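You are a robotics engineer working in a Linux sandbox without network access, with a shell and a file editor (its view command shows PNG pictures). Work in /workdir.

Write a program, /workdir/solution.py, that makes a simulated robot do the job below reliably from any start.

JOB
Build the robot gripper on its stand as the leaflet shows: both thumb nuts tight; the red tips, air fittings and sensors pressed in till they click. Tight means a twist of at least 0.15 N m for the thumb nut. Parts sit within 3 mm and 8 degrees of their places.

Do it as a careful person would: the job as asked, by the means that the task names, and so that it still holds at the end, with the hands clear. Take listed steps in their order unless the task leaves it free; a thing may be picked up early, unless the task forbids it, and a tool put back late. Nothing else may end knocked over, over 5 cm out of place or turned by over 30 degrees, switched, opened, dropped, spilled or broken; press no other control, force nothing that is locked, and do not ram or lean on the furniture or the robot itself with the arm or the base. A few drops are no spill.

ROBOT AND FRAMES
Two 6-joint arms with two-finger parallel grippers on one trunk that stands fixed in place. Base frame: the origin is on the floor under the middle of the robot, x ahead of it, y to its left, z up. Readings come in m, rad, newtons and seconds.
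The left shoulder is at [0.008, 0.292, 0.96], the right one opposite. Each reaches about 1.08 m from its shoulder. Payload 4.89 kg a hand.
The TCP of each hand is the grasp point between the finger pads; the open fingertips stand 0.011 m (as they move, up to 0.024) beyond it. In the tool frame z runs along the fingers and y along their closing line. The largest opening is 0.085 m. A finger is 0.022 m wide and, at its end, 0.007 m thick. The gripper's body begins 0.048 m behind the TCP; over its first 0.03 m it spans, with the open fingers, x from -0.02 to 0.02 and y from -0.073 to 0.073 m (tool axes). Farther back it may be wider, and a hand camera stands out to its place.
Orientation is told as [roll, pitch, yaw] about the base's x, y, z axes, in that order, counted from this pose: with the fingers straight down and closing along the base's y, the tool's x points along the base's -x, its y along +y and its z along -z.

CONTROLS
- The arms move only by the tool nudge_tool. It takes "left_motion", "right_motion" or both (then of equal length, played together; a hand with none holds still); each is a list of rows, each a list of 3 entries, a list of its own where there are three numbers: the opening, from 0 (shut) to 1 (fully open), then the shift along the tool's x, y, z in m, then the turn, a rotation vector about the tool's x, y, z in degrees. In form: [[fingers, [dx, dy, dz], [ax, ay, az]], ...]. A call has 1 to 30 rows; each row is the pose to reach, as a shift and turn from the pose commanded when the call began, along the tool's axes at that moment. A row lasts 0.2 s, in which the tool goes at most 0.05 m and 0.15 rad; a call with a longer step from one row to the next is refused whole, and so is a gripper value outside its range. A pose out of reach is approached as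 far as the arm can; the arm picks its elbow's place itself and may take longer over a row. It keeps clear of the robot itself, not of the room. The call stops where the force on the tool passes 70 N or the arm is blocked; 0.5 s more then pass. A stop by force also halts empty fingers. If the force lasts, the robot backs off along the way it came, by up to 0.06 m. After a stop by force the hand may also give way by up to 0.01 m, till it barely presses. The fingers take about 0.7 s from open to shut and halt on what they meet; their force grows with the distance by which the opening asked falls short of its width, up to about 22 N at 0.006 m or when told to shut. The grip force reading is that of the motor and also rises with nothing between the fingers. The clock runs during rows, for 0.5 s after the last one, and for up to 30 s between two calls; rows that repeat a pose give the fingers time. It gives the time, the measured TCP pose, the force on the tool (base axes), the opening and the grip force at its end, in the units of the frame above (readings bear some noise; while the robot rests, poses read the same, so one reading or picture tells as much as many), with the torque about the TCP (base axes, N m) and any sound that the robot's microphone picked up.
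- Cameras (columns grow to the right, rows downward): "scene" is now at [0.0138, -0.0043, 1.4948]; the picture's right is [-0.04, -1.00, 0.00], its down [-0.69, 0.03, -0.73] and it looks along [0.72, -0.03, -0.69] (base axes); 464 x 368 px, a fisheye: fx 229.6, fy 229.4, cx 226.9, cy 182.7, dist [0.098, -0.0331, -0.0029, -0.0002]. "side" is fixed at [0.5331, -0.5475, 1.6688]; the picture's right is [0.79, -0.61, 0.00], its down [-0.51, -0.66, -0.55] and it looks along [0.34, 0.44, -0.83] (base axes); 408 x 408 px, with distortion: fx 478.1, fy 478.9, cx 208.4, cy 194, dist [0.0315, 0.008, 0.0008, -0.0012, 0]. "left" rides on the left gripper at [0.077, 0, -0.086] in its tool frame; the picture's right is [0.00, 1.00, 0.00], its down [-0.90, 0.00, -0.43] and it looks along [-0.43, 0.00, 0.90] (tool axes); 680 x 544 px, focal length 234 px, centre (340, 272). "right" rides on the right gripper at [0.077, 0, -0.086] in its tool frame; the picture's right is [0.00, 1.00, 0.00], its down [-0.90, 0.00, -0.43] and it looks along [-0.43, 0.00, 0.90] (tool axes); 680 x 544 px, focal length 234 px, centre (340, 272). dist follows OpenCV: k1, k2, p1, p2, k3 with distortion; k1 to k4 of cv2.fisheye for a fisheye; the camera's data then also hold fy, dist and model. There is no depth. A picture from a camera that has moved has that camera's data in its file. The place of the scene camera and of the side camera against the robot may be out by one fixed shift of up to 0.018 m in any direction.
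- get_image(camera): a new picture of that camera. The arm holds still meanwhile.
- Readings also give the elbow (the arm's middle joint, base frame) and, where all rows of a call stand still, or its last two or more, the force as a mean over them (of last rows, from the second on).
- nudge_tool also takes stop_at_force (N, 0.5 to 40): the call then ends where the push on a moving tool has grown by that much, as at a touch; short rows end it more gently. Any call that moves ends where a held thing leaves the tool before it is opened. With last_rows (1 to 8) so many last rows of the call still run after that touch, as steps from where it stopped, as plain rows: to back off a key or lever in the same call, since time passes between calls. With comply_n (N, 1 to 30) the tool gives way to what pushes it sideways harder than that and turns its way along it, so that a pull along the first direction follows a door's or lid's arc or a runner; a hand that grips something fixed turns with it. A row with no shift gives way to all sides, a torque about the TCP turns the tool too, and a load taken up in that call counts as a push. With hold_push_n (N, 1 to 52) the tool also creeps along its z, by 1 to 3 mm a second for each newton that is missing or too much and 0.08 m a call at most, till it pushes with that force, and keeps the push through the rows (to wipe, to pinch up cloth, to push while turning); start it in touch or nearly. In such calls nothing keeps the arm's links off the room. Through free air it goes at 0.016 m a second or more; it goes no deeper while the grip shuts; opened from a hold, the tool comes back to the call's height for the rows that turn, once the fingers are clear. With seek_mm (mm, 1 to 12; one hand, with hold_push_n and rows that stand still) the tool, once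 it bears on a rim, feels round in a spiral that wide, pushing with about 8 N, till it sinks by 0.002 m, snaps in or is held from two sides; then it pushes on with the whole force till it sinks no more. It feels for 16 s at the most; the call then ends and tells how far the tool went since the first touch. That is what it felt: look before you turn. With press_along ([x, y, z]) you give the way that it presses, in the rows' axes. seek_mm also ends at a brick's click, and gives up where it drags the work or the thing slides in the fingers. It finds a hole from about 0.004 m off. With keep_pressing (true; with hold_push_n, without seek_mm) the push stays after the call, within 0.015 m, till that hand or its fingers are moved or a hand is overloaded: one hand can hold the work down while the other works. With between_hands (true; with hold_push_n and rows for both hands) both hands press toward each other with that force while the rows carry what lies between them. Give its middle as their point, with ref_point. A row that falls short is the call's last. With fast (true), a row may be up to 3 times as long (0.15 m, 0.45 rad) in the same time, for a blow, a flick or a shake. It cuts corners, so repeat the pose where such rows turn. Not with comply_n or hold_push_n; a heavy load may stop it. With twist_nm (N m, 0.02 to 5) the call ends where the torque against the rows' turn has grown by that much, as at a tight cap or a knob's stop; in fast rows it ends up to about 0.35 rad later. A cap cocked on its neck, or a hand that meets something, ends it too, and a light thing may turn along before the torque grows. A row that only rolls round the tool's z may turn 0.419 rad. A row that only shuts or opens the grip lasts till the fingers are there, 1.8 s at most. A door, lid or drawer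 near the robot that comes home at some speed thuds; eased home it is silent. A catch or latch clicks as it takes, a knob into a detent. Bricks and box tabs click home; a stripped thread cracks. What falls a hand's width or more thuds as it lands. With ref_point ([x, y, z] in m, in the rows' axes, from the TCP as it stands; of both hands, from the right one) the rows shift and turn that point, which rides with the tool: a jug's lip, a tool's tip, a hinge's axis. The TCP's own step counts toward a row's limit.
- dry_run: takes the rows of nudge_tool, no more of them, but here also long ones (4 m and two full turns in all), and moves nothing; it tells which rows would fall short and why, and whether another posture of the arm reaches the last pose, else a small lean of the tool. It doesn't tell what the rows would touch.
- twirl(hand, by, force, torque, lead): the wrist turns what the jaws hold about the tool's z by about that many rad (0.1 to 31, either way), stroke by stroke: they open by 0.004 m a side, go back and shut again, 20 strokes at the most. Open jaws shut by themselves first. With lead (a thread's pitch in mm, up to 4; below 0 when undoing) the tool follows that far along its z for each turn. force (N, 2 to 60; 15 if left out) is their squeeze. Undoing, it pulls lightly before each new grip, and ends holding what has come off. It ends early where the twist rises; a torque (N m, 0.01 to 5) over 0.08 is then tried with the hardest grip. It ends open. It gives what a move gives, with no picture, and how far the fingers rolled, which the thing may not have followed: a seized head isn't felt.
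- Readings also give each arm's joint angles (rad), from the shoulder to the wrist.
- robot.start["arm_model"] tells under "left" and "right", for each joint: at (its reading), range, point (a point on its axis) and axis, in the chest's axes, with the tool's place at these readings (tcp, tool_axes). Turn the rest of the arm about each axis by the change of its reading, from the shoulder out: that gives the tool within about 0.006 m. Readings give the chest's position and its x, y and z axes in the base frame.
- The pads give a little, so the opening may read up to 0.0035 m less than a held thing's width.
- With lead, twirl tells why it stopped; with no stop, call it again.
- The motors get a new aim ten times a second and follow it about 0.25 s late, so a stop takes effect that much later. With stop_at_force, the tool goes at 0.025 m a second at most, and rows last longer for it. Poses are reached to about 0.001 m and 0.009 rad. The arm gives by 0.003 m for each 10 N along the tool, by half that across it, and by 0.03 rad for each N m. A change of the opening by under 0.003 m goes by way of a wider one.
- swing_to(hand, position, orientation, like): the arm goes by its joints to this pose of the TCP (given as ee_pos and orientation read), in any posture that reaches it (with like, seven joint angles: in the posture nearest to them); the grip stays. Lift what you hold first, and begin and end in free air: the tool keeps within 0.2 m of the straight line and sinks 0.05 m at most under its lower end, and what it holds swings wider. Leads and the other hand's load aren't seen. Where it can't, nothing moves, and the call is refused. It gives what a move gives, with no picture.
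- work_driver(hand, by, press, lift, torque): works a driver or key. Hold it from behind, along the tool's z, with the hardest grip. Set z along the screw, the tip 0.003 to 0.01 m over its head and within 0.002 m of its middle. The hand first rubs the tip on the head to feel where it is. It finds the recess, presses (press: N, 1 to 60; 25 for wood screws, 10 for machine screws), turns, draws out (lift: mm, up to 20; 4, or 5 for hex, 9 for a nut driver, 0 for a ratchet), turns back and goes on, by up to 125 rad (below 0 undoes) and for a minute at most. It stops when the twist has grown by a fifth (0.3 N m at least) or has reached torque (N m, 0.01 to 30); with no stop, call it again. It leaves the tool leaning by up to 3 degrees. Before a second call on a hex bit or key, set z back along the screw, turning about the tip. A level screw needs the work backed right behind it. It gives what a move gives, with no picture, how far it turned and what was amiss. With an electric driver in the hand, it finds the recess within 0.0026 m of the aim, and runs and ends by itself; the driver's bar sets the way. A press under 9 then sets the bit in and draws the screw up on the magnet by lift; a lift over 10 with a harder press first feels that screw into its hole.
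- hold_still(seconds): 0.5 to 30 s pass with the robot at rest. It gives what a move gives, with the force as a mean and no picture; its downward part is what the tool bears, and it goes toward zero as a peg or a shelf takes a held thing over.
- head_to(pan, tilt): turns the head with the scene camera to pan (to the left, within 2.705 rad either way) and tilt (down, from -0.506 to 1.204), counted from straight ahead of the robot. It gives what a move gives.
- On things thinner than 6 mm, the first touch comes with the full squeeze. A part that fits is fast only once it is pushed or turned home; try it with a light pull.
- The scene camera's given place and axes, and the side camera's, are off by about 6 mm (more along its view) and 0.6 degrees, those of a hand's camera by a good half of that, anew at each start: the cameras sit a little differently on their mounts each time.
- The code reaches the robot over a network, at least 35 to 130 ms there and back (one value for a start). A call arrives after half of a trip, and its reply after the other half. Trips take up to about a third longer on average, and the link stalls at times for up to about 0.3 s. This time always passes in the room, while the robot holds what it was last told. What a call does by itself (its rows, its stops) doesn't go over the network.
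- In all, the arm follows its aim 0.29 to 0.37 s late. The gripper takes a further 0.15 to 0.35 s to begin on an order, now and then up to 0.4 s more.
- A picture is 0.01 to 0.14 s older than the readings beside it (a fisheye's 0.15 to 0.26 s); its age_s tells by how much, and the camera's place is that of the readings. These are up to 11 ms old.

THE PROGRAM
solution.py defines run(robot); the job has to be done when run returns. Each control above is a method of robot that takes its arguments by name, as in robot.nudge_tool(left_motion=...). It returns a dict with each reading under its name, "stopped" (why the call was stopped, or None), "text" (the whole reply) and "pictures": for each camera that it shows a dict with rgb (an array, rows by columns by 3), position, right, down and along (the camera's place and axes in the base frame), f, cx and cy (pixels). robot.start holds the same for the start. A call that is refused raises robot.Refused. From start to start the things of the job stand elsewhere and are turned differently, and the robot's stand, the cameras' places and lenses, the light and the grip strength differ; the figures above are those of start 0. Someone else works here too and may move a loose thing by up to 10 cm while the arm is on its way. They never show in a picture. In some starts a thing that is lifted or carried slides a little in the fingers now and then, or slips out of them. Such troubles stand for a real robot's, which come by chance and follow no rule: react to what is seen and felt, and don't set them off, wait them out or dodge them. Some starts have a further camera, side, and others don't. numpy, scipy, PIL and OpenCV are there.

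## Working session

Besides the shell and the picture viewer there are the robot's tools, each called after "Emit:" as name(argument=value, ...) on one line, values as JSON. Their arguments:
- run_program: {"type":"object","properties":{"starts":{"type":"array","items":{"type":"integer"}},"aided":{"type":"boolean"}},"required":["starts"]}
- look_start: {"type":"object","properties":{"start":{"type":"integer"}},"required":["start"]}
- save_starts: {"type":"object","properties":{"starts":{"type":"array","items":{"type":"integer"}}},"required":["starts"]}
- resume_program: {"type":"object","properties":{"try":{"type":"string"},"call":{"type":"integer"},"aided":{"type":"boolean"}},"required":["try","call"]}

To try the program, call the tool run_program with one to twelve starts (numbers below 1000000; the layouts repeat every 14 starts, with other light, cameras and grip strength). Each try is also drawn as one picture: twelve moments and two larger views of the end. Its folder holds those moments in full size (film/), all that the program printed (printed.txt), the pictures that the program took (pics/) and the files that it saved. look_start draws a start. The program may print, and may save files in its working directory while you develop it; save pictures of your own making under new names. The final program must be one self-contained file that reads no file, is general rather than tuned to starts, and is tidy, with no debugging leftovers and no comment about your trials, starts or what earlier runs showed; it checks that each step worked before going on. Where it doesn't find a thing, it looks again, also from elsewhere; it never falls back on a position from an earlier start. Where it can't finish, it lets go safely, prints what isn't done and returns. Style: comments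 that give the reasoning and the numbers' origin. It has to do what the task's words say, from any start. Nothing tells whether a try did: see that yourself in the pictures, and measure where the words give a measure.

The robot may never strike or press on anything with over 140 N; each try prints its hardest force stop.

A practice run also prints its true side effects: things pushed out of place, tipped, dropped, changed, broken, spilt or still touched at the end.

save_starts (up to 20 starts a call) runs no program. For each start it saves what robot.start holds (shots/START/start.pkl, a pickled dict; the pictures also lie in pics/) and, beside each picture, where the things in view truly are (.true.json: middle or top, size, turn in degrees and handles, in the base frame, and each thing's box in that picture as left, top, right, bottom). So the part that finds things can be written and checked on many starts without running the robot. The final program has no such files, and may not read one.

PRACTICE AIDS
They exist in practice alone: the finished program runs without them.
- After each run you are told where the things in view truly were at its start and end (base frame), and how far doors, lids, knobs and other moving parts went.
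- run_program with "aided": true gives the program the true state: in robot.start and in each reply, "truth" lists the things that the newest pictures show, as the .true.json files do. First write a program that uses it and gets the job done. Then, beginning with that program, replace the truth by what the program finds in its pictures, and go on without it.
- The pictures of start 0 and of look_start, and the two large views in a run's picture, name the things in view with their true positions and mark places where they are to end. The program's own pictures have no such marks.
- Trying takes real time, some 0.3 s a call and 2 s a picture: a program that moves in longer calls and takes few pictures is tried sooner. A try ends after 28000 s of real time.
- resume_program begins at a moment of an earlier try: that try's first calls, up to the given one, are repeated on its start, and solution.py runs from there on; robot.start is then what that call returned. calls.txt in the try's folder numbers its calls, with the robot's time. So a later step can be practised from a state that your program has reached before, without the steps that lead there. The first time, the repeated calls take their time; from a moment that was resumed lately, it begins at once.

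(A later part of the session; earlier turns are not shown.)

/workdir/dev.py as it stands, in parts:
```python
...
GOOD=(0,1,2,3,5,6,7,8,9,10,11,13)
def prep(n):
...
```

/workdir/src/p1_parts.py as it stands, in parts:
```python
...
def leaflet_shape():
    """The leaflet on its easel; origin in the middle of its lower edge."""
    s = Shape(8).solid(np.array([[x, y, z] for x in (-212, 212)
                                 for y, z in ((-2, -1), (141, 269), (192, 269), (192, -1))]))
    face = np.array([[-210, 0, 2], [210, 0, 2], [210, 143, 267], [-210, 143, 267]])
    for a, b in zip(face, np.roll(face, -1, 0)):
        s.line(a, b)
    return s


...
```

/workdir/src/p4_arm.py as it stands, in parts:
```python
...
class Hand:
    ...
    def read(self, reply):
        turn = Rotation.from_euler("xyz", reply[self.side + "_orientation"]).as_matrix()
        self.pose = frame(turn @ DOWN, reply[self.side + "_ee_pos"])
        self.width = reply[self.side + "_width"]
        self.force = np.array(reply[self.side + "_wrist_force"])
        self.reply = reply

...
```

```bash
cd /workdir && cat src/p2_view.py src/p3_find.py
```

```text
# ---------------------------------------------------------------- pictures

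# The hand camera in the tool's frame, as the robot's description gives it: 25.4 degrees toward
# the fingers. Its axes are the picture's right, down and along.
CAMERA = frame(spin([-0.3487, -0.3505, 1.5428]), [0.077, 0, -0.086])
# Spread of a camera's true mount (shift, turn) and focal length about the given ones.
MOUNT_SPREAD = np.array([5 * MM] * 3 + [0.01] * 3 + [0.003])
# Mean and spread of log(red / green), log(green / blue) and log(green), less the table's.
COLOURS = [(TABLE, (0, 0, 0), (0.016, 0.03, 0.12)), (TABLE, (0, 0.02, -0.25), (0.025, 0.04, 0.15)),   # lit, shaded
           (METAL, (-0.08, -0.14, 0.05), (0.025, 0.06, 0.28)),      # a top mirrors the ceiling,
           (METAL, (-0.02, 0.01, -0.48), (0.025, 0.05, 0.14)),      # a side the table
           (DARK, (-0.08, -0.16, -0.8), (0.03, 0.05, 0.2)), (DARK, (-0.03, 0, -1.4), (0.05, 0.1, 0.3)),
           (RED, (1.05, 0, -1.4), (0.25, 0.12, 0.4)), (BLUE, (-0.41, -0.6, -0.6), (0.1, 0.12, 0.35)),
           (YELLOW, (0.18, 0.85, -0.45), (0.07, 0.28, 0.45))]


class Lens:
    """A hand's camera: its data, and the correction that calibration finds for them."""

    def __init__(self, picture):
        self.f = picture["f"]
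        self.centre = np.array([picture["cx"], picture["cy"]]) - 0.5
        self.size = np.array(picture["rgb"].shape[1::-1])
        self.fix = np.zeros(7)
        self.table = None       # the table's colour in its last picture


class Sight:
    """The geometry of a hand camera's picture from one pose of the tool."""

    def __init__(self, lens, tool):
        self.lens, self.tool = lens, tool

    def pose(self):
        return self.tool @ CAMERA @ twist(self.lens.fix)

    def eye(self):
        return self.pose()[:3, 3]

    def project(self, X):
        C = self.pose()
        c = (X - C[:3, 3]) @ C[:3, :3]
        return c[..., :2] / np.maximum(c[..., 2:], MM) * self.lens.f * (1 + self.lens.fix[6]) + self.lens.centre

    def shows(self, uv):
        """Whether pixels lie in the picture and clear of the open fingers, which fill its lower
        corners from 43 px under its middle on and leave a gap 150 px wide."""
        u, v = np.moveaxis(uv - self.lens.centre, -1, 0)
        return (np.abs(uv - self.lens.size / 2) < self.lens.size / 2 - 4).all(-1) \
            & ((v < 36) | ((np.abs(u) < 66) & (v < 150)))


def sample(image, uv):
    flat_uv = uv.reshape(-1, uv.shape[-2], 2).astype(np.float32)
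    values = cv2.remap(image, flat_uv, None, cv2.INTER_LINEAR, borderMode=cv2.BORDER_REPLICATE)
    return values.reshape(uv.shape[:-1] + image.shape[2:])


class View(Sight):
    """A picture of a hand camera."""

    def __init__(self, lens, tool, rgb):
        super().__init__(lens, tool)
        self.rgb = rgb
        # The square root makes the grain about equally strong in dark and in bright places.
        self.tone = cv2.GaussianBlur(np.sqrt(rgb.astype(np.float32) + 4), (0, 0), 0.6)

    def read_colours(self, table):
        """How well each pixel fits each paint (0 to 1). Colours count against that of the points
        table, which takes out the light and the camera's cast."""
        logs = np.log(cv2.GaussianBlur(self.rgb.astype(np.float32), (0, 0), 0.7) + 8)
        uv = self.project(table)
        if self.shows(uv).sum() > 20:
            self.lens.table = np.median(sample(logs, uv[self.shows(uv)]), axis=0)
        red, green, blue = cv2.split(logs - self.lens.table)
        colour, odds = (red - green, green - blue, green), np.full((6,) + green.shape, 1e-7, np.float32)
        for paint, mean, spread in COLOURS:
            near = 1 / (1 + sum(((c - m) / s) ** 2 for c, m, s in zip(colour, mean, spread)) / 6)
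            odds[paint] += (near * near) ** 2 * np.sqrt(near) / math.prod(spread) ** 0.6
        self.paints = cv2.merge(list(odds / odds.sum(0)))

    def outline(self, shape, T, cover=None):
        """The thing's edge points that this picture shows (own frame), their pixels and normals."""
        P, tangents = shape.edges(apply(inv(T), self.eye()))
        X = apply(T, P)
        uv = self.project(X)
        along = unit(self.project(X + tangents @ T[:3, :3].T * 1e-4) - uv)
        keep = self.shows(uv)
        if cover is not None and len(cover):
            keep &= ~hidden(cover, X, self.eye())
        return P[keep], uv[keep], along[keep, ::-1] * [-1, 1]

    def nearest_edge(self, uv, normal, reach):
        """For each pixel, how far along its normal the next clear edge lies, and a weight."""
        steps = np.arange(-reach - 1, reach + 1.01, 0.5)
        line = uv[:, None] + steps[:, None] * normal[:, None]
        aside = (normal[:, ::-1] * [1, -1])[:, None]
        profile = sum(sample(self.tone, line + k * aside) for k in (-1, 0, 1)) / 3
        slope, steps = norm(profile[:, 2:] - profile[:, :-2], axis=2), steps[2:-2]
        before, here, after = slope[:, :-2], slope[:, 1:-1], slope[:, 2:]
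        merit = ((here >= before) & (here >= after)) * here / (here + 0.6) * np.exp(-0.5 * (steps / reach) ** 2)
        best = np.arange(len(uv)), merit.argmax(1)
        a, b, c = before[best], here[best], after[best]
        offset = steps[best[1]] + 0.25 * (a - c) / np.minimum(a - 2 * b + c, -1e-6)
        return offset, (merit[best] > 0) * b ** 2 / (b ** 2 + 0.3 ** 2)


def fit(shape, pose_of, start, spread, views, reaches, cover=None):
    """Moves the numbers x till the edges of shape at pose_of(x) lie on edges of the pictures
    (Gauss-Newton, strays weighted down). spread says how far x may be from start, reaches how
    many pixels each round searches. Returns x and the share of the edges that were found."""
    start, spread = np.array(start, float), np.array(spread, float)
    x, found = start.copy(), 0.0
    for reach in reaches:
        T, matches = pose_of(x), []
        for view in views:
            P, uv, normal = view.outline(shape, T, cover)
            if len(P):
                offset, weight = view.nearest_edge(uv, normal, reach)
                matches.append((view, P, uv + offset[:, None] * normal, normal, weight))
        if not matches:
            return x, 0.0

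        def misfit(y):
            Ty = pose_of(y)
            return np.concatenate([((v.project(apply(Ty, P)) - uv) * n).sum(1) for v, P, uv, n, _ in matches])

        weight, error = np.concatenate([m[4] for m in matches]), misfit(x)
        J = np.stack([(misfit(x + d) - error) / d.sum() for d in np.diag(spread * 1e-4)], 1)
        left = error
        for _ in range(6):
            w = weight / (1 + (left / max(0.4, reach / 4)) ** 2)
            step = np.linalg.solve(J.T @ (w[:, None] * J) + np.diag(spread ** -2),
                                   (start - x) / spread ** 2 - J.T @ (w * error))
            left = error + J @ step
        x, found = x + step, np.mean(weight * np.exp(-left ** 2))
    pose_of(x)
    return x, found


def fit_stand(start, views, reaches, height_spread=1e-5):
    """The stand's x, y, z and yaw. The cameras' mounts are fitted along with them."""
    lenses = list({id(v.lens): v.lens for v in views}.values())

    def pose_of(x):
        for lens, fix in zip(lenses, x[4:].reshape(-1, 7)):
            lens.fix = fix
        return flat(*x[:4])

    x, found = fit(STAND, pose_of, np.concatenate([start] + [lens.fix for lens in lenses]),
                   np.r_[0.02, 0.02, height_spread, 0.1, np.tile(MOUNT_SPREAD, len(lenses))], views, reaches)
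    return x[:4], found


def stand_guesses(view, count=4):
    """Places where the outlines of the stand's base and block, each seen square from above at
    its own height, best match the picture's edges. Directions enter doubled, so that the side
    on which an edge is brighter doesn't matter."""
    cell, corner = 3 * MM, np.array([0.3, -0.6])
    grid = corner + np.moveaxis(np.mgrid[:330, :400], 0, -1) * cell
    fields = []
    for z in (9.4 * MM, 29.5 * MM):
        uv = view.project(np.dstack([grid, np.full(grid.shape[:2], TABLE_Z + z)]))
        top = sample(view.tone, uv)
        g = cv2.Sobel(top, -1, 0, 1, scale=1 / 8) + 1j * cv2.Sobel(top, -1, 1, 0, scale=1 / 8)
        doubled = (g ** 2).sum(2)
        doubled *= view.shows(uv) / (np.abs(doubled) + 0.04)
        fields.append((z, [cv2.GaussianBlur(c.astype(np.float32), (0, 0), 0.8) for c in (doubled.real, doubled.imag)]))
    best, turn = np.zeros(grid.shape[:2]), np.zeros(grid.shape[:2])
    for yaw in np.arange(-180, 0, 3) * DEG:
        score = 1.0
        for z, field in fields:
            level = np.abs(STAND.points[:, 2] - z) < MM
            P, T = (A[level] @ spin([0, 0, yaw]).T for A in (STAND.points, STAND.tangents))
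            kernel = np.zeros((71, 71), complex)
            np.add.at(kernel, tuple(np.round(P[:, :2] / cell + 35).astype(int).T), -(T[:, 0] + 1j * T[:, 1]) ** 2 / len(P))
            score = score * np.maximum(0, cv2.filter2D(field[0], -1, kernel.real) + cv2.filter2D(field[1], -1, kernel.imag))
        turn[score > best] = yaw
        best = np.maximum(best, score)
    guesses = []
    for _ in range(count):
        at = np.unravel_index(best.argmax(), best.shape)
        guesses.append(np.r_[grid[at], TABLE_Z, turn[at]])
        best[norm(grid - grid[at], axis=2) < 15 * MM] = 0
    return guesses


# ---------------------------------------------------------------- finding parts

class Thing:
    """A part, with its pose as last seen or felt."""

    def __init__(self, kind, pose, match=1.0):
        self.kind, self.pose, self.match = kind, pose, match
        self.mounted = False

    def middle(self):
        return apply(self.pose, self.kind.middle)

    def solids(self):
        return self.kind.shape.solids_at(self.pose)

    def upright(self):
        return (abs(self.pose[2, 2]) if self.kind.reversible else self.pose[2, 2]) > 0.98

    def overlaps(self, solids):
        """Whether a good share of it would lie inside these solids."""
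        return len(solids) and (depth_in(solids, apply(self.pose, self.kind.shape.skin[::3])).min(1) < -MM).mean() > 0.06


def occupancy(views, points, blind):
    """For a grid of points, how surely something stands at each: it must look unlike the table
    from all sides, and two pictures must show it. Also the mean paints seen there."""
    total, logs, paints, count = 1e-6, 0, 0, 0
    for view in views:
        uv, coarse = view.project(points), points[::4, ::4]
        behind = hidden(blind, coarse.reshape(-1, 3), view.eye()).reshape(coarse.shape[:2])
        weight = view.shows(uv) * np.exp(-((points - view.eye()) ** 2).sum(2) / 0.3 ** 2)
        weight *= cv2.resize(behind.astype(np.float32), weight.shape[::-1]) < 0.5
        seen = sample(view.paints, uv)
        total, count = total + weight, count + (weight > 0.02)
        logs, paints = logs + weight * np.log(1.03 - seen[..., TABLE]), paints + weight[..., None] * seen
    return np.exp(logs / total) * (count >= 2), paints / total[..., None]


def best_views(views, point, cover, count):
    """The nearest pictures that show a point, from directions as different as may be."""
    above = point + [[0, 0, 0.005], [0, 0, 0.03]]
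    worth = np.array([v.shows(v.project(above)).all() / norm(v.eye() - point) ** 2
                      * (1 - 0.45 * hidden(cover, above, v.eye()).sum()) for v in views])
    directions, chosen = unit(np.array([v.eye() - point for v in views])), []
    while len(chosen) < count and worth.max() > 1.0:
        chosen.append(worth.argmax())
        worth = worth * (1 - np.exp((directions @ directions[chosen[-1]] - 1) / 0.04))
    return [views[i] for i in chosen]


def paint_evidence(shape, poses, views, every=1):
    """For each pose, how well the pictures show the paints of the faces that are turned to them:
    -0.4 where they show something else, 0.6 where all agrees; and the area that this covers."""
    P, facing, paint = shape.skin[::every], shape.facing[::every], shape.paint[::every]
    X = P @ poses[:, :3, :3].transpose(0, 2, 1) + poses[:, None, :3, 3]
    facing = facing @ poses[:, :3, :3].transpose(0, 2, 1)
    total, area = 0, 1e-6
    for view in views:
        uv = view.project(X)
        weight = np.maximum(0, (unit(view.eye() - X) * facing).sum(2) - 0.15) * view.shows(uv)
        if len(poses) == 1:
            weight = weight * ~hidden(shape.planes, P, apply(inv(poses[0]), view.eye()))
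        u, v = np.moveaxis(np.clip(np.round(uv), 0, view.lens.size - 1).astype(int), -1, 0)
        total, area = total + (weight * (view.paints[v, u, paint] - 0.4)).sum(1), area + weight.sum(1)
    return total / area, area * every * shape.step ** 2 / len(views)


def settle(thing, views, cover, reaches=(4, 3, 2), leeway=0.004):
    """Fits a part's place on the surface it lies on; thing.match becomes the share of its edges found."""
    pivot = flat(*thing.middle())
    lying = inv(pivot) @ thing.pose
    turn = 1e-5 if thing.kind.ways == 0 and abs(thing.pose[2, 2]) > 0.98 else 0.2

    def pose_of(x):
        return pivot @ flat(x[0], x[1], 0, x[2]) @ lying

    x, thing.match = fit(thing.kind.shape, pose_of, [0, 0, 0], [leeway, leeway, turn], views, reaches, cover)
    thing.pose = pose_of(x)
    return thing


def identify(point, kinds, views, cover):
    """The part that best explains what the pictures show round a point of the surface, or None.
    Every way in which each kind can lie is tried by its colours, the best ones by their edges."""
    guesses = []
    for kind in kinds:
        step = max(0.003, kind.size / 22)
        shifts = [(x, y, 0) for x in range(-2, 3) for y in range(-2, 3) if x * x + y * y < 8]
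        for rest, lift in itertools.product(kind.rests, (0, RISER) if kind is COVER else (0,)):
            standing = abs(rest[2, 2]) > 0.98
            span = 1 if standing and kind.ways == 0 else 180 if standing and kind.ways == 2 else 360
            turns = np.array([flat(*point + lift * UP, a * DEG) @ rest for a in range(0, span, 15 if kind.size < 0.1 else 8)])
            poses = np.repeat(turns, len(shifts), 0)
            poses[:, :3, 3] += np.tile(shifts, (len(turns), 1)) * step
            evidence, area = paint_evidence(kind.shape, poses, views[:3], len(kind.shape.skin) // 90 | 1)
            scores = (evidence * np.sqrt(area)).reshape(len(turns), -1)
            for _ in range(min(2, len(turns))):
                turn, shift = np.unravel_index(scores.argmax(), scores.shape)
                guesses.append((scores.max() * (1.2 if rest is kind.rests[0] else 1), kind, poses[turn * len(shifts) + shift]))
                scores[np.arange(turn - 2, turn + 3) % len(turns)] = -99
    best, best_score = None, 0
    for score, kind, pose in sorted(guesses, key=lambda g: -g[0])[:10]:
        if score > 0:
            thing = settle(Thing(kind, pose), views, cover, (4, 3, 2) if kind.size < 0.1 else (8, 5, 3, 2))
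            evidence, area = paint_evidence(kind.shape, thing.pose[None], views)
            thing.dbg = (round(thing.match, 2), round(evidence[0], 2), round(area[0]))
            score = (thing.match - 0.4 + 0.4 * evidence[0]) * area[0] ** 0.3
            DBG.append((round(score, 2), kind.name, thing.pose[2, :3].round(1).tolist(), *thing.dbg))
            if score > best_score and not thing.overlaps(cover):
                best, best_score = thing, score
    return best


DBG = []


def detect(views, points, blind, cover, kinds):
    """The parts of these kinds that the pictures show over a grid of points (2 mm apart) of the
    table, the big ones first. blind hides the table; cover is all that is known to stand on it."""
    filled, paints = occupancy(views, points + 6 * MM * UP, blind)
    found = []

    def strike_out(solids):
        for solid in solids:
            for z in (6 * MM, 15 * MM):
                filled[(points @ solid[:, :3].T + z * solid[:, 2] - solid[:, 3]).max(2) < 3 * MM] = 0

    strike_out(cover)
    for big, blur, least in ((True, 8, 0.55), (False, 2, 0.2)):
        tried = np.zeros(filled.shape, bool)
        while True:
            peaks = cv2.GaussianBlur(filled, (0, 0), blur) * ~tried
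            if peaks.max() < least:
                break
            # From the peak to the middle of the blob round it.
            at = points[np.unravel_index(peaks.argmax(), peaks.shape)]
            tried |= norm(points - at, axis=2) < (0.04 if big else 0.012)
            blobs = cv2.connectedComponents((peaks > 0.55 * peaks.max()).astype(np.uint8))[1]
            blob = (blobs == blobs.flat[peaks.argmax()]) & (norm(points - at, axis=2) < (0.2 if big else 0.05))
            seen = np.average(paints[blob], 0, filled[blob] + 1e-6)
            likely = [k for k in kinds if (k.size > 0.1) == big and seen @ np.r_[k.paint > 0.08, 0] > 0.15]
            for seed in (points[blob].mean(0), at):
                near = best_views(views, seed, cover, 4)
                DBG.clear()
                thing = identify(seed, likely, near, cover) if len(near) > 1 else None
                if VERBOSE: print(big, seed, round(peaks.max(), 2), len(near), sorted(DBG, reverse=True)[:3])
                if thing:
                    found.append(thing)
                    cover = np.concatenate([cover, thing.solids()])
                    strike_out(thing.solids())
                    break
    return found


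VERBOSE = False


def place_leaflet(views, start):
    """The leaflet's pose; it is loose, and may stand some centimetres from start."""
    fits = [fit(LEAFLET, lambda x: start @ flat(x[0], x[1], 0, x[2]), [x, y, 0], [0.02, 0.02, 0.1], views, (8, 6, 4, 2))
            for x in np.linspace(-0.09, 0.09, 7) for y in (-0.025, 0, 0.025)]
    x, _ = max(fits, key=lambda f: f[1])
    return start @ flat(x[0], x[1], 0, x[2])
```

```bash
cd /workdir && cat src/p4_arm.py src/p5_cell.py
```

```text
# ---------------------------------------------------------------- the arms

# Links from robot.start["arm_model"]: upper arm, forearm, the wrist's offset toward the robot's
# middle, the step between its last two joints, and from there to the TCP.
UPPER, FORE, OFFSET, STEP, TO_TCP = 0.425, 0.392, 0.134, 0.1, 0.242
ROLL_LIMIT = 2.9        # the last joint ends at 3.05 rad
FULL = 0.085            # the widest opening
ROW_SHIFT, ROW_TURN = 0.045, 0.14   # a little under what a row may do


def tip_depth(width):
    """How far the fingertips stand beyond the TCP: 11 mm open, 24 mm shut. They swing on 57 mm links."""
    return math.sqrt(57.15 ** 2 - (37.06 - (FULL - width) / MM / 2) ** 2) * MM - 32.8 * MM


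def gripper_balls(width):
    """Balls (x, y, z, radius; tool frame) that cover the gripper at this opening, and its camera."""
    half, tip = width / MM / 2, tip_depth(width) / MM
    # Cuts through a finger: distance from its tip, half its breadth, its inner and outer face.
    cuts = np.array([(0, 11, half, half + 7.5), (6, 11, half, half + 14), (33, 11, half, half + 17),
                     (37, 19.5, half, half + 20), (51, 19.5, half * 0.7, half + 32),
                     (63, 20, 0, min(half + 44, 75)), (tip + 78, 20, 0, 62 + half * 0.3)])
    balls = []
    for back in (0, 3, 6, 11, 16, 21, 27, 33, 37, 44, 51, 57, 63, 72, 82, 92):
        breadth, inner, outer = (np.interp(back, cuts[:, 0], c) for c in cuts.T[1:])
        rim = [(x, y) for x in np.linspace(-breadth, breadth, 5) for y in (inner, outer)]
        rim += [(x, y) for x in (-breadth, breadth) for y in spaced(inner, outer, 12)]
        balls += [(x, y * side, tip - back, 0) for x, y in rim for side in (-1, 1)]
    balls += [(0, 0, z, 44) for z in (-112, -150, -195, -242, -268)]
    balls += [(82, y, -98, 29) for y in (-8, 8)] + [(55, 0, -112, 24)]
    return np.array(balls) * MM


def gap(balls, solids):
    """The smallest distance between balls and solids, as far as it is under 0.1 m."""
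    low, high = balls[:, :3].min(0), balls[:, :3].max(0)
    near = depth_in(solids, (low + high)[None] / 2)[0] < norm(high - low) / 2 + balls[:, 3].max() + 0.1
    return min(0.1, (depth_in(solids[near], balls[:, :3]) - balls[:, 3:]).min()) if near.any() else 0.1


def balls_at(T, balls):
    return np.c_[apply(T, balls[:, :3]), balls[:, 3]]


class Hand:
    """One arm: what it can reach, where it is, and its moves."""

    def __init__(self, robot, side):
        self.robot, self.side = robot, side
        self.outward = 1 if side == "left" else -1
        self.shoulder = np.add(robot.start["chest position"], robot.start["arm_model"][side]["point"][0])
        self.lens = Lens(robot.start["pictures"][side])
        self.read(robot.start)
        self.aim = self.pose        # the commanded pose, from which rows count
        self.opening = self.width

    def read(self, reply):
        turn = Rotation.from_euler("xyz", reply[self.side + "_orientation"]).as_matrix()
        self.pose = frame(turn @ DOWN, reply[self.side + "_ee_pos"])
        self.width = reply[self.side + "_width"]
        self.force = np.array(reply[self.side + "_wrist_force"])
        self.reply = reply

    # -- kinematics

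    def posture(self, T):
        """For a pose of the TCP: the arm's length to spare, its heading, its last joint's angle,
        and the way to the second wrist joint in the arm's plane."""
        wrist = T[:3, 3] - TO_TCP * T[:3, 2] - self.shoulder
        heading = math.atan2(wrist[1], wrist[0]) + self.outward * math.asin(OFFSET / max(OFFSET, norm(wrist[:2])))
        across = np.array([-math.sin(heading), math.cos(heading), 0])
        step = unit(np.cross(T[:3, 2], across))
        span = wrist - STEP * step + self.outward * OFFSET * across
        return UPPER + FORE - norm(span), heading, math.atan2(step @ T[:3, 1], -step @ T[:3, 0]), span

    def slack(self, T):
        """Reach to spare at a pose; below 0 where the arm can't take it or would be folded tight."""
        spare, _, roll, _ = self.posture(T)
        return spare if abs(roll) < ROLL_LIMIT and spare < 0.53 else -1.0

    def link_balls(self, T):
        spare, heading, _, span = self.posture(T)
        out = self.outward * np.array([-math.sin(heading), math.cos(heading), 0])
        length, along = min(norm(span), UPPER + FORE), unit(span)
        x = (length ** 2 + UPPER ** 2 - FORE ** 2) / (2 * length)
        lift = unit(UP - along[2] * along)
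        elbow = self.shoulder + x * along + math.sqrt(max(0, UPPER ** 2 - x ** 2)) * lift
        first = self.shoulder + span
        second, third = first - OFFSET * out, T[:3, 3] - TO_TCP * T[:3, 2]
        joints = [first + 0.025 * out, (first + second) / 2, second, (second + third) / 2]
        return np.array([[*p, 0.048] for p in joints + list(spaced(elbow, first, 0.06))] + [[*elbow, 0.07]])

    def clearance(self, T, solids, balls):
        return min(gap(balls_at(T, balls), solids), gap(self.link_balls(T), solids))

    def line(self, A, B):
        """Poses from A to B, a row apart, turning the way round that the last joint allows."""
        (yaw_a, lean_a), (yaw_b, lean_b) = yaw_and_lean(A), yaw_and_lean(B)
        (_, head_a, roll_a, _), (_, head_b, roll_b, _) = self.posture(A), self.posture(B)
        about = head_b - head_a - (roll_b - roll_a)
        turn = about + wrap(yaw_b - yaw_a - about)
        shift = B[:3, 3] - A[:3, 3]
        rows = max(1, math.ceil(max(norm(shift) / ROW_SHIFT, math.hypot(turn, norm(lean_b - lean_a)) / ROW_TURN * 1.05)))
        return [frame(tool_axes(yaw_a + k * turn, lean_a + k * (lean_b - lean_a)), A[:3, 3] + k * shift)
                for k in np.arange(1, rows + 1) / rows]

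    # -- moves

    def play(self, poses, **options):
        """One call of nudge_tool through these poses. Returns why it was stopped, or None."""
        steps = [inv(self.aim) @ T for T in poses]
        rows = [[min(1.0, self.opening / FULL), T[:3, 3].tolist(), np.degrees(unspin(T)).tolist()] for T in steps]
        self.read(self.robot.nudge_tool(**{self.side + "_motion": rows}, **options))
        stopped = self.reply["stopped"]
        distance, angle = apart(poses[-1], self.pose)
        if stopped or "hold_push_n" in options or distance > 4 * MM or angle > 2 * DEG:
            self.aim = self.pose
        else:
            # The arm stops up to 1 mm and 0.5 degrees beside its aim, anew at each move, so a
            # reading tells only a part of how far the reckoned aim has drifted.
            drift = inv(poses[-1]) @ self.pose
            self.aim = poses[-1] @ twist(0.3 * np.r_[drift[:3, 3], unspin(drift)])
        return stopped

    def follow(self, poses):
        """Goes through poses in free air, in calls of at most 20 rows (under half a turn)."""
        for part in np.array_split(np.array(poses), math.ceil(len(poses) / 20)):
            stopped = self.play(list(part))
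            if stopped:
                raise Trouble(f"{self.side} arm {stopped}")
        if apart(self.pose, poses[-1])[0] > 0.012:
            raise Trouble(f"{self.side} arm fell short of its aim")

    def go(self, T):
        self.follow(self.line(self.aim, T))

    def view(self):
        return View(self.lens, self.pose, self.robot.get_image(camera=self.side)["pictures"][self.side]["rgb"])


# ---------------------------------------------------------------- the workplace

MARGIN = 0.02           # kept from everything on the way, since fast rows cut corners
SLACK = 0.006           # of the arm's length is never used: near a straight elbow it moves badly
TALLEST = 0.062         # a finger, the tallest part


class Cell:
    """What is known of the workplace, and how the hands get about and look round in it."""

    def __init__(self, robot):
        self.robot = robot
        self.hands = [Hand(robot, "right"), Hand(robot, "left")]
        self.stand = None       # the stand's pose
        self.things = []        # loose and mounted parts
        self.surveyed = False

    def solids(self, hand=None, but=None):
        """Everything there is to run into or to hide a thing, for one hand."""
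        pieces = [ROOM.solids_at(self.stand), STAND.solids_at(self.stand)]
        pieces += [t.solids() for t in self.things if t is not but]
        if hand:
            pieces += [IDLE_HAND.solids_at(self.home(h)) for h in self.hands if h is not hand]
            if not self.surveyed:
                pieces.append(UNSEEN.solids_at(self.stand))
        return np.concatenate(pieces)

    def outward(self, hand, point):
        return unit(point[:2] - hand.shoulder[:2])

    def route(self, hand, goal, solids, balls):
        """Up, across and down to goal: the lowest way that is clear, straight or else by a point in
        front of the stand, which leads round the leaflet."""
        ends = [(T[:3, 3], hand.clearance(T, solids, balls) - 2 * MM) for T in (hand.aim, goal)]

        def clear(T):
            needed = min([MARGIN] + [c + 0.25 * max(0, norm(T[:3, 3] - p) - 0.02) for p, c in ends])
            return hand.slack(T) > 0 and hand.clearance(T, solids, balls) >= needed

        def at_height(T, z):
            T = raised(T, max(0, z - T[2, 3]))
            for _ in range(20):
                if hand.posture(T)[0] >= SLACK - MM:
                    break
                T = shifted(T, np.r_[-0.008 * self.outward(hand, T[:3, 3]), 0])
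            return T

        low = min(hand.aim[2, 3], goal[2, 3])
        halfway = hand.line(hand.aim, goal)
        halfway = halfway[len(halfway) // 2][:3, :3]
        detours = [[frame(halfway, apply(self.stand, np.array([x, y, 0])))]
                   for x, y in ((0, -0.15), (0.3, -0.05), (-0.3, -0.05), (0.15, -0.3), (-0.15, -0.3))]
        ways = [(h + (0.09 if via else 0), h, via) for h in np.arange(0, 0.31, 0.025) for via in [[]] + detours]
        for _, height, via in sorted(ways, key=lambda w: w[0]):
            corners = [hand.aim] + [at_height(T, low + height) for T in [hand.aim] + via + [goal]] + [goal]
            legs = [hand.line(A, B) for A, B in zip(corners, corners[1:]) if sum(apart(A, B)) > 1e-6]
            if all(clear(T) for leg in legs for T in leg):
                return [T for leg in legs for T in leg + leg[-1:]][:-1] or [goal]
        raise Trouble(f"no clear way for the {hand.side} hand")

    def travel(self, hand, goal, held=None):
        """Takes a hand to goal; the other one first gets out of the way."""
        for other in self.hands:
            if other is not hand:
                self.park(other)
        self.move(hand, goal, held)

    def move(self, hand, goal, held=None):
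        balls = gripper_balls(hand.opening if held is None else hand.width)
        if held is not None:
            balls = np.vstack([balls, held.balls()])
        hand.follow(self.route(hand, goal, self.solids(hand, held), balls))

    def home(self, hand):
        """Where a hand waits: high up before its own shoulder, away from the table's middle and the wall."""
        poses = [frame(DOWN, hand.shoulder + [0.4, aside * hand.outward, 0.14]) for aside in (0.03, -0.05, -0.13)]
        room = ROOM.solids_at(self.stand)
        return next((T for T in poses if gap(hand.link_balls(T), room) > 2 * MARGIN), poses[-1])

    def park(self, hand):
        if apart(hand.aim, self.home(hand))[0] > 0.02:
            self.move(hand, self.home(hand))

    # -- looking

    def camera_at(self, hand, eye, yaw, lean):
        """The tool's pose that has its camera at eye; lean counts away from the shoulder."""
        R = tool_axes(yaw, lean * self.outward(hand, eye))
        return frame(R, eye - R @ CAMERA[:3, 3])

    def find_stand(self):
        """Looks ahead from where the hands are, since nothing is known of the room yet. Only if
        that fails do they turn to the sides."""
        for heading in (0.0, 0.5, -0.5):
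            views = []
            for hand in self.hands:
                yaw = heading - 0.4 * hand.outward
                hand.opening = FULL
                hand.go(frame(tool_axes(yaw, 0.4 * np.array([math.cos(yaw), math.sin(yaw)])),
                              np.r_[hand.aim[:2, 3], max(hand.aim[2, 3], 1.1)]))
                views.append(hand.view())
            for guess in itertools.chain(*zip(*map(stand_guesses, views))):
                for hand in self.hands:
                    hand.lens.fix = np.zeros(7)
                x, found = fit_stand(guess, views, [6, 4, 3, 2, 2])
                if found > 0.7:     # the stand shows 0.8 of its edges, other things under 0.6
                    self.stand = flat(*x)
                    return views
        raise Trouble("the stand was not found")

    def calibrate(self, hand):
        """Pictures of the stand from near and far with the hand turned all ways: only so does the
        stand's place come apart from the errors of the camera's mount."""
        solids, balls, views = self.solids(hand), gripper_balls(FULL), []
        target = apply(self.stand, np.array([0, 0, 0.03]))
        heading = hand.posture(frame(DOWN, target))[1]
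        for turn, distance in ((2.6, 0.2), (1.5, 0.28), (0.5, 0.2), (-0.5, 0.28), (-1.5, 0.2), (-2.6, 0.28)):
            for lean, back, slant in itertools.product(np.arange(0, 50, 8) * DEG, (0, 0.025), (-0.3, -0.5, 0)):
                yaw, away = heading + turn, self.outward(hand, target)
                eye = target - (distance + back) * tool_axes(yaw, lean * away) @ unit(np.array([slant, 0, 1]))
                goal = self.camera_at(hand, eye, yaw, lean)
                if hand.slack(goal) > 2 * SLACK and hand.clearance(goal, solids, balls) > MARGIN:
                    self.travel(hand, goal)
                    views.append(hand.view())
                    break
        return views

    def look_at(self, hand, points, count, height, earlier=()):
        """Takes count pictures from about height over the table, each time from the pose that adds
        most to what is seen of points: a near view counts more, one from a used direction less."""
        solids, balls = self.solids(hand), gripper_balls(FULL)
        blinds = np.concatenate([ROOM.solids_at(self.stand)[2:], STAND.solids_at(self.stand)])

        def rays(eye):
            return unit(eye - points), ~hidden(blinds, points, eye) * np.exp(-(norm(eye - points, axis=1) / height / 1.6) ** 2)

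        def still_wanted(direction, taken):
            return np.prod([1 - np.minimum(1, 1.5 * worth) * (0.5 + 0.5 * np.exp(((direction * d).sum(1) - 1) / 0.06))
                            for d, worth in taken], axis=0)

        def seen_from(sight):
            direction, worth = rays(sight.eye())
            return direction, worth * sight.shows(sight.project(points))

        options, taken, views = [], [seen_from(v) for v in earlier], []
        low, high = points.min(0) - 0.09, points.max(0) + 0.09
        for x, y in itertools.product(spaced(low[0], high[0], 0.07), spaced(low[1], high[1], 0.07)):
            eye = np.array([x, y, self.stand[2, 3] + height])
            direction, worth = rays(eye)
            for yaw, lean in itertools.product(np.arange(0, 360, 45) * DEG, (0, 0.35, 0.7)):
                sight = Sight(hand.lens, self.camera_at(hand, eye, yaw, lean))
                if hand.slack(sight.tool) > 2 * SLACK:
                    options.append((sight.tool, direction, worth * sight.shows(sight.project(points))))
        while options and len(views) < count:
            gains = [(worth * still_wanted(direction, taken)).sum() / (1 + 0.1 * apart(T, hand.aim)[1])
                     for T, direction, worth in options]
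            options = [options[i] for i in np.argsort(gains)]
            while options and hand.clearance(options[-1][0], solids, balls) < MARGIN:
                options.pop()
            if options:
                hand.opening = FULL
                self.travel(hand, options.pop()[0])
                views.append(hand.view())
                taken.append(seen_from(views[-1]))
        return views

    def table_points(self, step):
        """Points of the table on which a part can lie."""
        P = np.array(list(itertools.product(spaced(-0.43, 0.43, step), spaced(-0.27, 0.27, step), [5 * MM])))
        return apply(self.stand, P[depth_in(np.concatenate([ROOM.planes, STAND.planes]), P).min(1) > 0])

    def nearer_hand(self, point):
        return min(self.hands, key=lambda h: norm(point[:2] - h.shoulder[:2]))
```

```bash
cd /workdir && cat dev.py t13.py src/dev_log.py src/dev_survey.py fake.py; nproc; free -g
```

```text
import os; os.environ.setdefault('OPENBLAS_NUM_THREADS','1')
import glob,pickle,time,json,sys
exec(''.join(open(n).read() for n in sorted(glob.glob('/workdir/src/p[0-9]_*.py'))))
np.set_printoptions(suppress=True,precision=3,linewidth=170)
class Run:
    def __init__(s,d):
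        s.d=d=d if os.path.isdir(d) else sorted(glob.glob(f'/workdir/runs/{d}'))[-1]; s.log=pickle.load(open(d+'/log.pkl','rb'))
        s.files=[f for f in sorted(glob.glob(d+'/pics/*.png'),key=lambda f:int(os.path.basename(f).split('_')[0])) if not os.path.basename(f).startswith('000') and ('left' in f or 'right' in f)]
        s.lens={}; s.stand=s.log.get('stand'); s.cache={}
        for e in s.log['views']:
            if e['side'] not in s.lens:
                L=s.lens[e['side']]=Lens(dict(f=e['f'],cx=340,cy=272,rgb=np.zeros((544,680,3)))); L.fix=s.log.get('fix_'+e['side'],np.zeros(7))
    def __len__(s): return len(s.files)
    def __getitem__(s,i):
        if i>=len(s.files): raise IndexError
        if i not in s.cache:
            e=s.log['views'][i]; s.cache[i]=View(s.lens[e['side']],e['tool'],cv2.imread(s.files[i])[:,:,::-1].copy()); s.cache[i].n=i; s.cache[i].width=e['width']
        return s.cache[i]
def bright(rgb): return (255*(rgb/255.)**.7).astype(np.uint8)
def crop(v,X,half,n=300,items=(),cover=None):
    c=v.project(np.array(X,float)); k=n/2/half; A=np.array([[k,0,k*(half-c[0])],[0,k,k*(half-c[1])]])
    im=cv2.warpAffine(bright(v.rgb),A,(n,n),flags=cv2.INTER_CUBIC)
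    for sh,T in items:
        for q in v.outline(sh,T,cover)[1]@A[:,:2].T+A[:,2]: cv2.circle(im,(int(q[0]*16),int(q[1]*16)),12,(255,0,255),-1,cv2.LINE_AA,4)
    return im
def sheet(name,ims,cols):
    ims=list(ims)+[ims[0]*0]*(-len(ims)%cols)
    cv2.imwrite(name,np.vstack([np.hstack(ims[i:i+cols]) for i in range(0,len(ims),cols)])[:,:,::-1])
def label(im,t,at=(4,16),c=(255,0,255),s=.5): cv2.putText(im,str(t),tuple(int(a) for a in at),0,s,c,1,cv2.LINE_AA); return im
def seg(im,v,T,a,b,c=(255,0,255)):
    P=apply(T,spaced(a,b,4)*MM); C=v.pose(); P=P[(P-C[:3,3])@C[:3,2]>.03]
    for q in v.project(P):
        if abs(q).max()<2000: cv2.circle(im,(int(q[0]),int(q[1])),0,c,-1)
def mosaic(r,z=0.,res=1.2,views=None):
    xs=np.arange(-450,450,res); ys=np.arange(350,-280,-res); X,Y=np.meshgrid(xs,ys); P=apply(r.stand,np.dstack([X,Y,0*X+z])*MM)
    best=np.full(X.shape,1e9); out=np.zeros(X.shape+(3,),np.uint8); leaf=LEAFLET.solids_at(r.stand@flat(0,.1245,0))
    for v in views or r:
        uv=v.project(P); d=norm(P-v.eye(),axis=2); c=d**2/(v.eye()[2]-.74); c[~v.shows(uv)]=1e9
        h=hidden(leaf,P[::6,::6].reshape(-1,3),v.eye()).reshape(P[::6,::6].shape[:2]); c+=cv2.resize(h.astype(np.uint8),X.shape[::-1],interpolation=0)*5
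        k=c<best; best[k]=c[k]; out[k]=sample(bright(v.rgb),uv)[k]
    return out

NAMES={'short dowel':'dowel','adapter plate':'adapter plate','gripper housing':'housing','pinion':'pinion','toothed rack':'rack','cover plate':'cover plate','spacer collar':'collar','thumb nut':'thumb nut','gripper finger':'finger','finger tip':'tip','jaw sensor':'sensor','air fitting':'fitting'}
def truth(n):
    out={}
    for f in glob.glob(f'/workdir/shots/{n}/pics/*.true.json'):
        d=json.load(open(f))
        for t in (d if isinstance(d,list) else d['things']): out[(t['name'],tuple(t['centre']))]=t
    return list(out.values())
def survey(n):
    r=Run(f'0[01][90]_start{n}'); V=list(r)
    x,f=fit_stand(np.r_[r.stand[:3,3],unspin(r.stand)[2]],V[2:],[3,2,2]); r.stand=flat(*x); return r
GOOD=(0,1,2,3,5,6,7,8,9,10,11,13)
def prep(n):
    r=survey(n); V=list(r); r.leaf=place_leaflet(V[:2],r.stand@flat(0,.1245,0)); l0=r.leaf
    x,f=fit(LEAFLET,lambda x:l0@flat(x[0],x[1],0,x[2]),[0,0,0],[.02,.02,.1],V,(6,4,2)); r.leaf=l0@flat(x[0],x[1],0,x[2]); r.leafinfo=(apply(inv(r.stand),r.leaf[:3,3])*1e3,x*1e3,round(f,2))
    r.blind=LEAFLET.solids_at(r.leaf); r.fixed=np.concatenate([STAND.solids_at(r.stand),r.blind])
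    G=apply(r.stand,np.array(list(itertools.product(spaced(-.41,.41,.02),spaced(-.25,.3,.02),[0]))))
    r.V=V[2:]
    for v in r.V: v.read_colours(G[~hidden(r.fixed,G,v.eye())&(norm(G-v.eye(),axis=1)<.45)])
    X,Y=np.meshgrid(np.arange(-422,423,2),np.arange(300,-256,-2)); r.P=apply(r.stand,np.dstack([X,Y,0*X])*MM)
    return r
import dev
from dev import *
dev.VERBOSE='-v' in sys.argv
for n in [int(a) for a in sys.argv[1:] if a!='-v']:
    t=time.time(); r=prep(n); t1=time.time(); F=detect(r.V,r.P,r.blind,r.fixed,KINDS+[STRIP])
    bad=[(k.name,c) for k in KINDS+[STRIP] if (c:=sum(f.kind is k for f in F))!=k.count]
    err=[]
    for tr in truth(n):
        c=np.array(tr['centre']); cand=[f for f in F if f.kind.name.endswith(NAMES[tr['name']])]
        if not cand: continue
        ctr=lambda f: apply(f.pose,(f.kind.shape.corners.min(0)+f.kind.shape.corners.max(0))/2)
        f=min(cand,key=lambda f:norm(ctr(f)-c)); e=norm((ctr(f)-c)[:2])*1e3; a=0 if f.kind.ways==0 else abs(wrap((unspin(f.pose)[2]-tr['yaw']*DEG)*f.kind.ways))/f.kind.ways/DEG
        if e>1.3 or a>2: err.append((f.kind.name,round(e,1),round(a)))
    print(n,'t',round(t1-t),round(time.time()-t1),r.leafinfo,'counts',bad,'err',err,'notup',[(f.kind.name,f.pose[2,:3].round(1).tolist()) for f in F if not f.upright()],'low',[(f.kind.name,*map(float,f.dbg)) for f in sorted(F,key=lambda f:f.match)[:3]])
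import pickle, time, traceback
np.set_printoptions(suppress=True, precision=4, linewidth=170)
LOG = {'views': [], 'calls': 0}
_view = Hand.view
def _logged_view(self):
    v = _view(self)
    LOG['views'].append(dict(side=self.side, tool=self.pose.copy(), fix=self.lens.fix.copy(), f=self.lens.f, width=self.width, t=self.reply['t']))
    v.n = len(LOG['views']) - 1
    return v
Hand.view = _logged_view
def dump():
    pickle.dump(LOG, open('log.pkl', 'wb'))
def run(robot):
    cell = Cell(robot)
    try:
        t=time.process_time()
        first = cell.find_stand(); LOG['stand0'] = cell.stand; LOG['first']=[v.n for v in first]
        views = []
        for hand in cell.hands:
            own = cell.calibrate(hand)
            x, found = fit_stand(np.r_[cell.stand[:3, 3], unspin(cell.stand)[2]], own + [v for v in first if v.lens is hand.lens], [16, 12, 8, 6, 4, 3, 2, 2])
            cell.stand = flat(*x)
            print(hand.side, len(own), x, round(found, 2), hand.lens.fix, round(time.process_time()-t))
            LOG['cal_' + hand.side] = [v.n for v in own]; LOG['fix_'+hand.side]=hand.lens.fix; LOG['stand']=cell.stand
            views += own
            P = cell.table_points(0.04)
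            views += cell.look_at(hand, P[[cell.nearer_hand(p) is hand for p in P]], 5, 0.24, views)
        print(hand.reply['t'], round(time.process_time()-t))
    except Exception:
        traceback.print_exc()
    dump()
# kinematic stand-in for the robot: checks rows and runs the planners without pictures
import pickle, numpy as np, math
from scipy.spatial.transform import Rotation as Rot
class Fake:
    class Refused(Exception): pass
    def __init__(s,n):
        s.start=pickle.load(open(f'/workdir/shots/{n}/start.pkl','rb')); s.r={k:v for k,v in s.start.items()}; s.rows=0; s.calls=0; s.pics=0
    def nudge_tool(s,**kw):
        s.calls+=1
        for side in ('left','right'):
            rows=kw.get(side+'_motion')
            if not rows: continue
            assert len(rows)<=30
            R=Rot.from_euler('xyz',s.r[side+'_orientation']).as_matrix()@np.diag([-1.,1,-1]); p=np.array(s.r[side+'_ee_pos'])
            a=np.zeros(3); b=Rot.identity()
            for o,d,w in rows:
                q=Rot.from_rotvec(np.radians(w)); assert np.linalg.norm(d-a)<=.05 and (b.inv()*q).magnitude()<=.15 and 0<=o<=1,(d,a,(b.inv()*q).magnitude()); a=np.array(d); b=q; s.rows+=1
            s.r[side+'_ee_pos']=list(p+R@a); s.r[side+'_orientation']=list(Rot.from_matrix(R@b.as_matrix()@np.diag([-1.,1,-1])).as_euler('xyz')); s.r[side+'_width']=o*.085
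        s.r['stopped']=None; s.r['t']=s.rows*.2+s.calls*.6
        return dict(s.r)
    def get_image(s,camera): s.pics+=1; return s.start
2
               total        used        free      shared  buff/cache   available
Mem:               3           0           3           0           0           3
Swap:              0           0           0
```

View /workdir/start0/pics/000_scene.png

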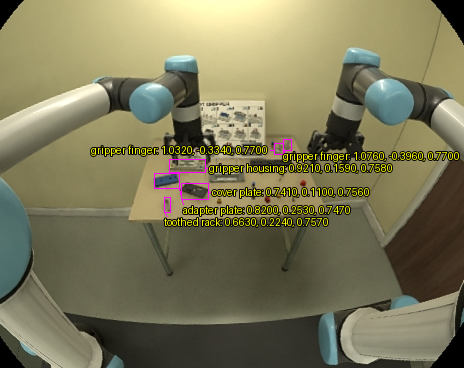

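```bash
cd /workdir && python3 - <<'E'
import re
s=open('src/p1_parts.py').read()
s=s.replace("""for y, z in ((-2, -1), (141, 269), (192, 269), (192, -1))]))""","""for y, z in ((0, 0), (144, 267), (192, 267), (192, 0))]))""").replace("for x in (-212, 212)","for x in (-210, 210)")
open('src/p1_parts.py','w').write(s)
E
cat > t14.py <<'E'
from dev import *
for n in GOOD:
    t=time.time(); r=prep(n); print(n,round(time.time()-t,1),r.leafinfo)
E
python3 t14.py
```

```text
0 3.5 (array([ -0.006, 124.314,   0.   ]), array([-0.103, -0.893, -1.737]), np.float64(0.67))
1 3.4 (array([ -6.526, 110.18 ,   0.   ]), array([ 0.348, -1.082,  4.943]), np.float64(0.65))
2 2.0 (array([ -0.498, 124.008,   0.   ]), array([ 0.518,  0.282, -0.694]), np.float64(0.66))
3 2.0 (array([  0.012, 124.436,   0.   ]), array([ 0.064, -2.666, -3.179]), np.float64(0.64))
5 2.0 (array([ 22.076, 118.7  ,   0.   ]), array([ 0.243, -0.382,  2.797]), np.float64(0.71))
6 2.1 (array([  0.049, 124.049,   0.   ]), array([-0.007, -1.71 , -1.006]), np.float64(0.7))
7 2.1 (array([  0.062, 123.893,   0.   ]), array([-0.634, -2.338, -0.51 ]), np.float64(0.66))
8 2.0 (array([  1.235, 127.564,   0.   ]), array([ 0.348, -1.929,  2.261]), np.float64(0.66))
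9 2.0 (array([  0.058, 124.433,   0.   ]), array([ -0.607,   0.735, -10.409]), np.float64(0.65))
10 2.1 (array([ 47.002, 115.168,   0.   ]), array([-1.224, -2.893, -1.38 ]), np.float64(0.65))
11 2.0 (array([ -0.113, 124.094,   0.   ]), array([ 0.523, -0.937,  3.097]), np.float64(0.67))
13 1.9 (array([ -9.652, 124.121,   0.   ]), array([ 0.541, -0.99 ,  0.791]), np.float64(0.7))
```

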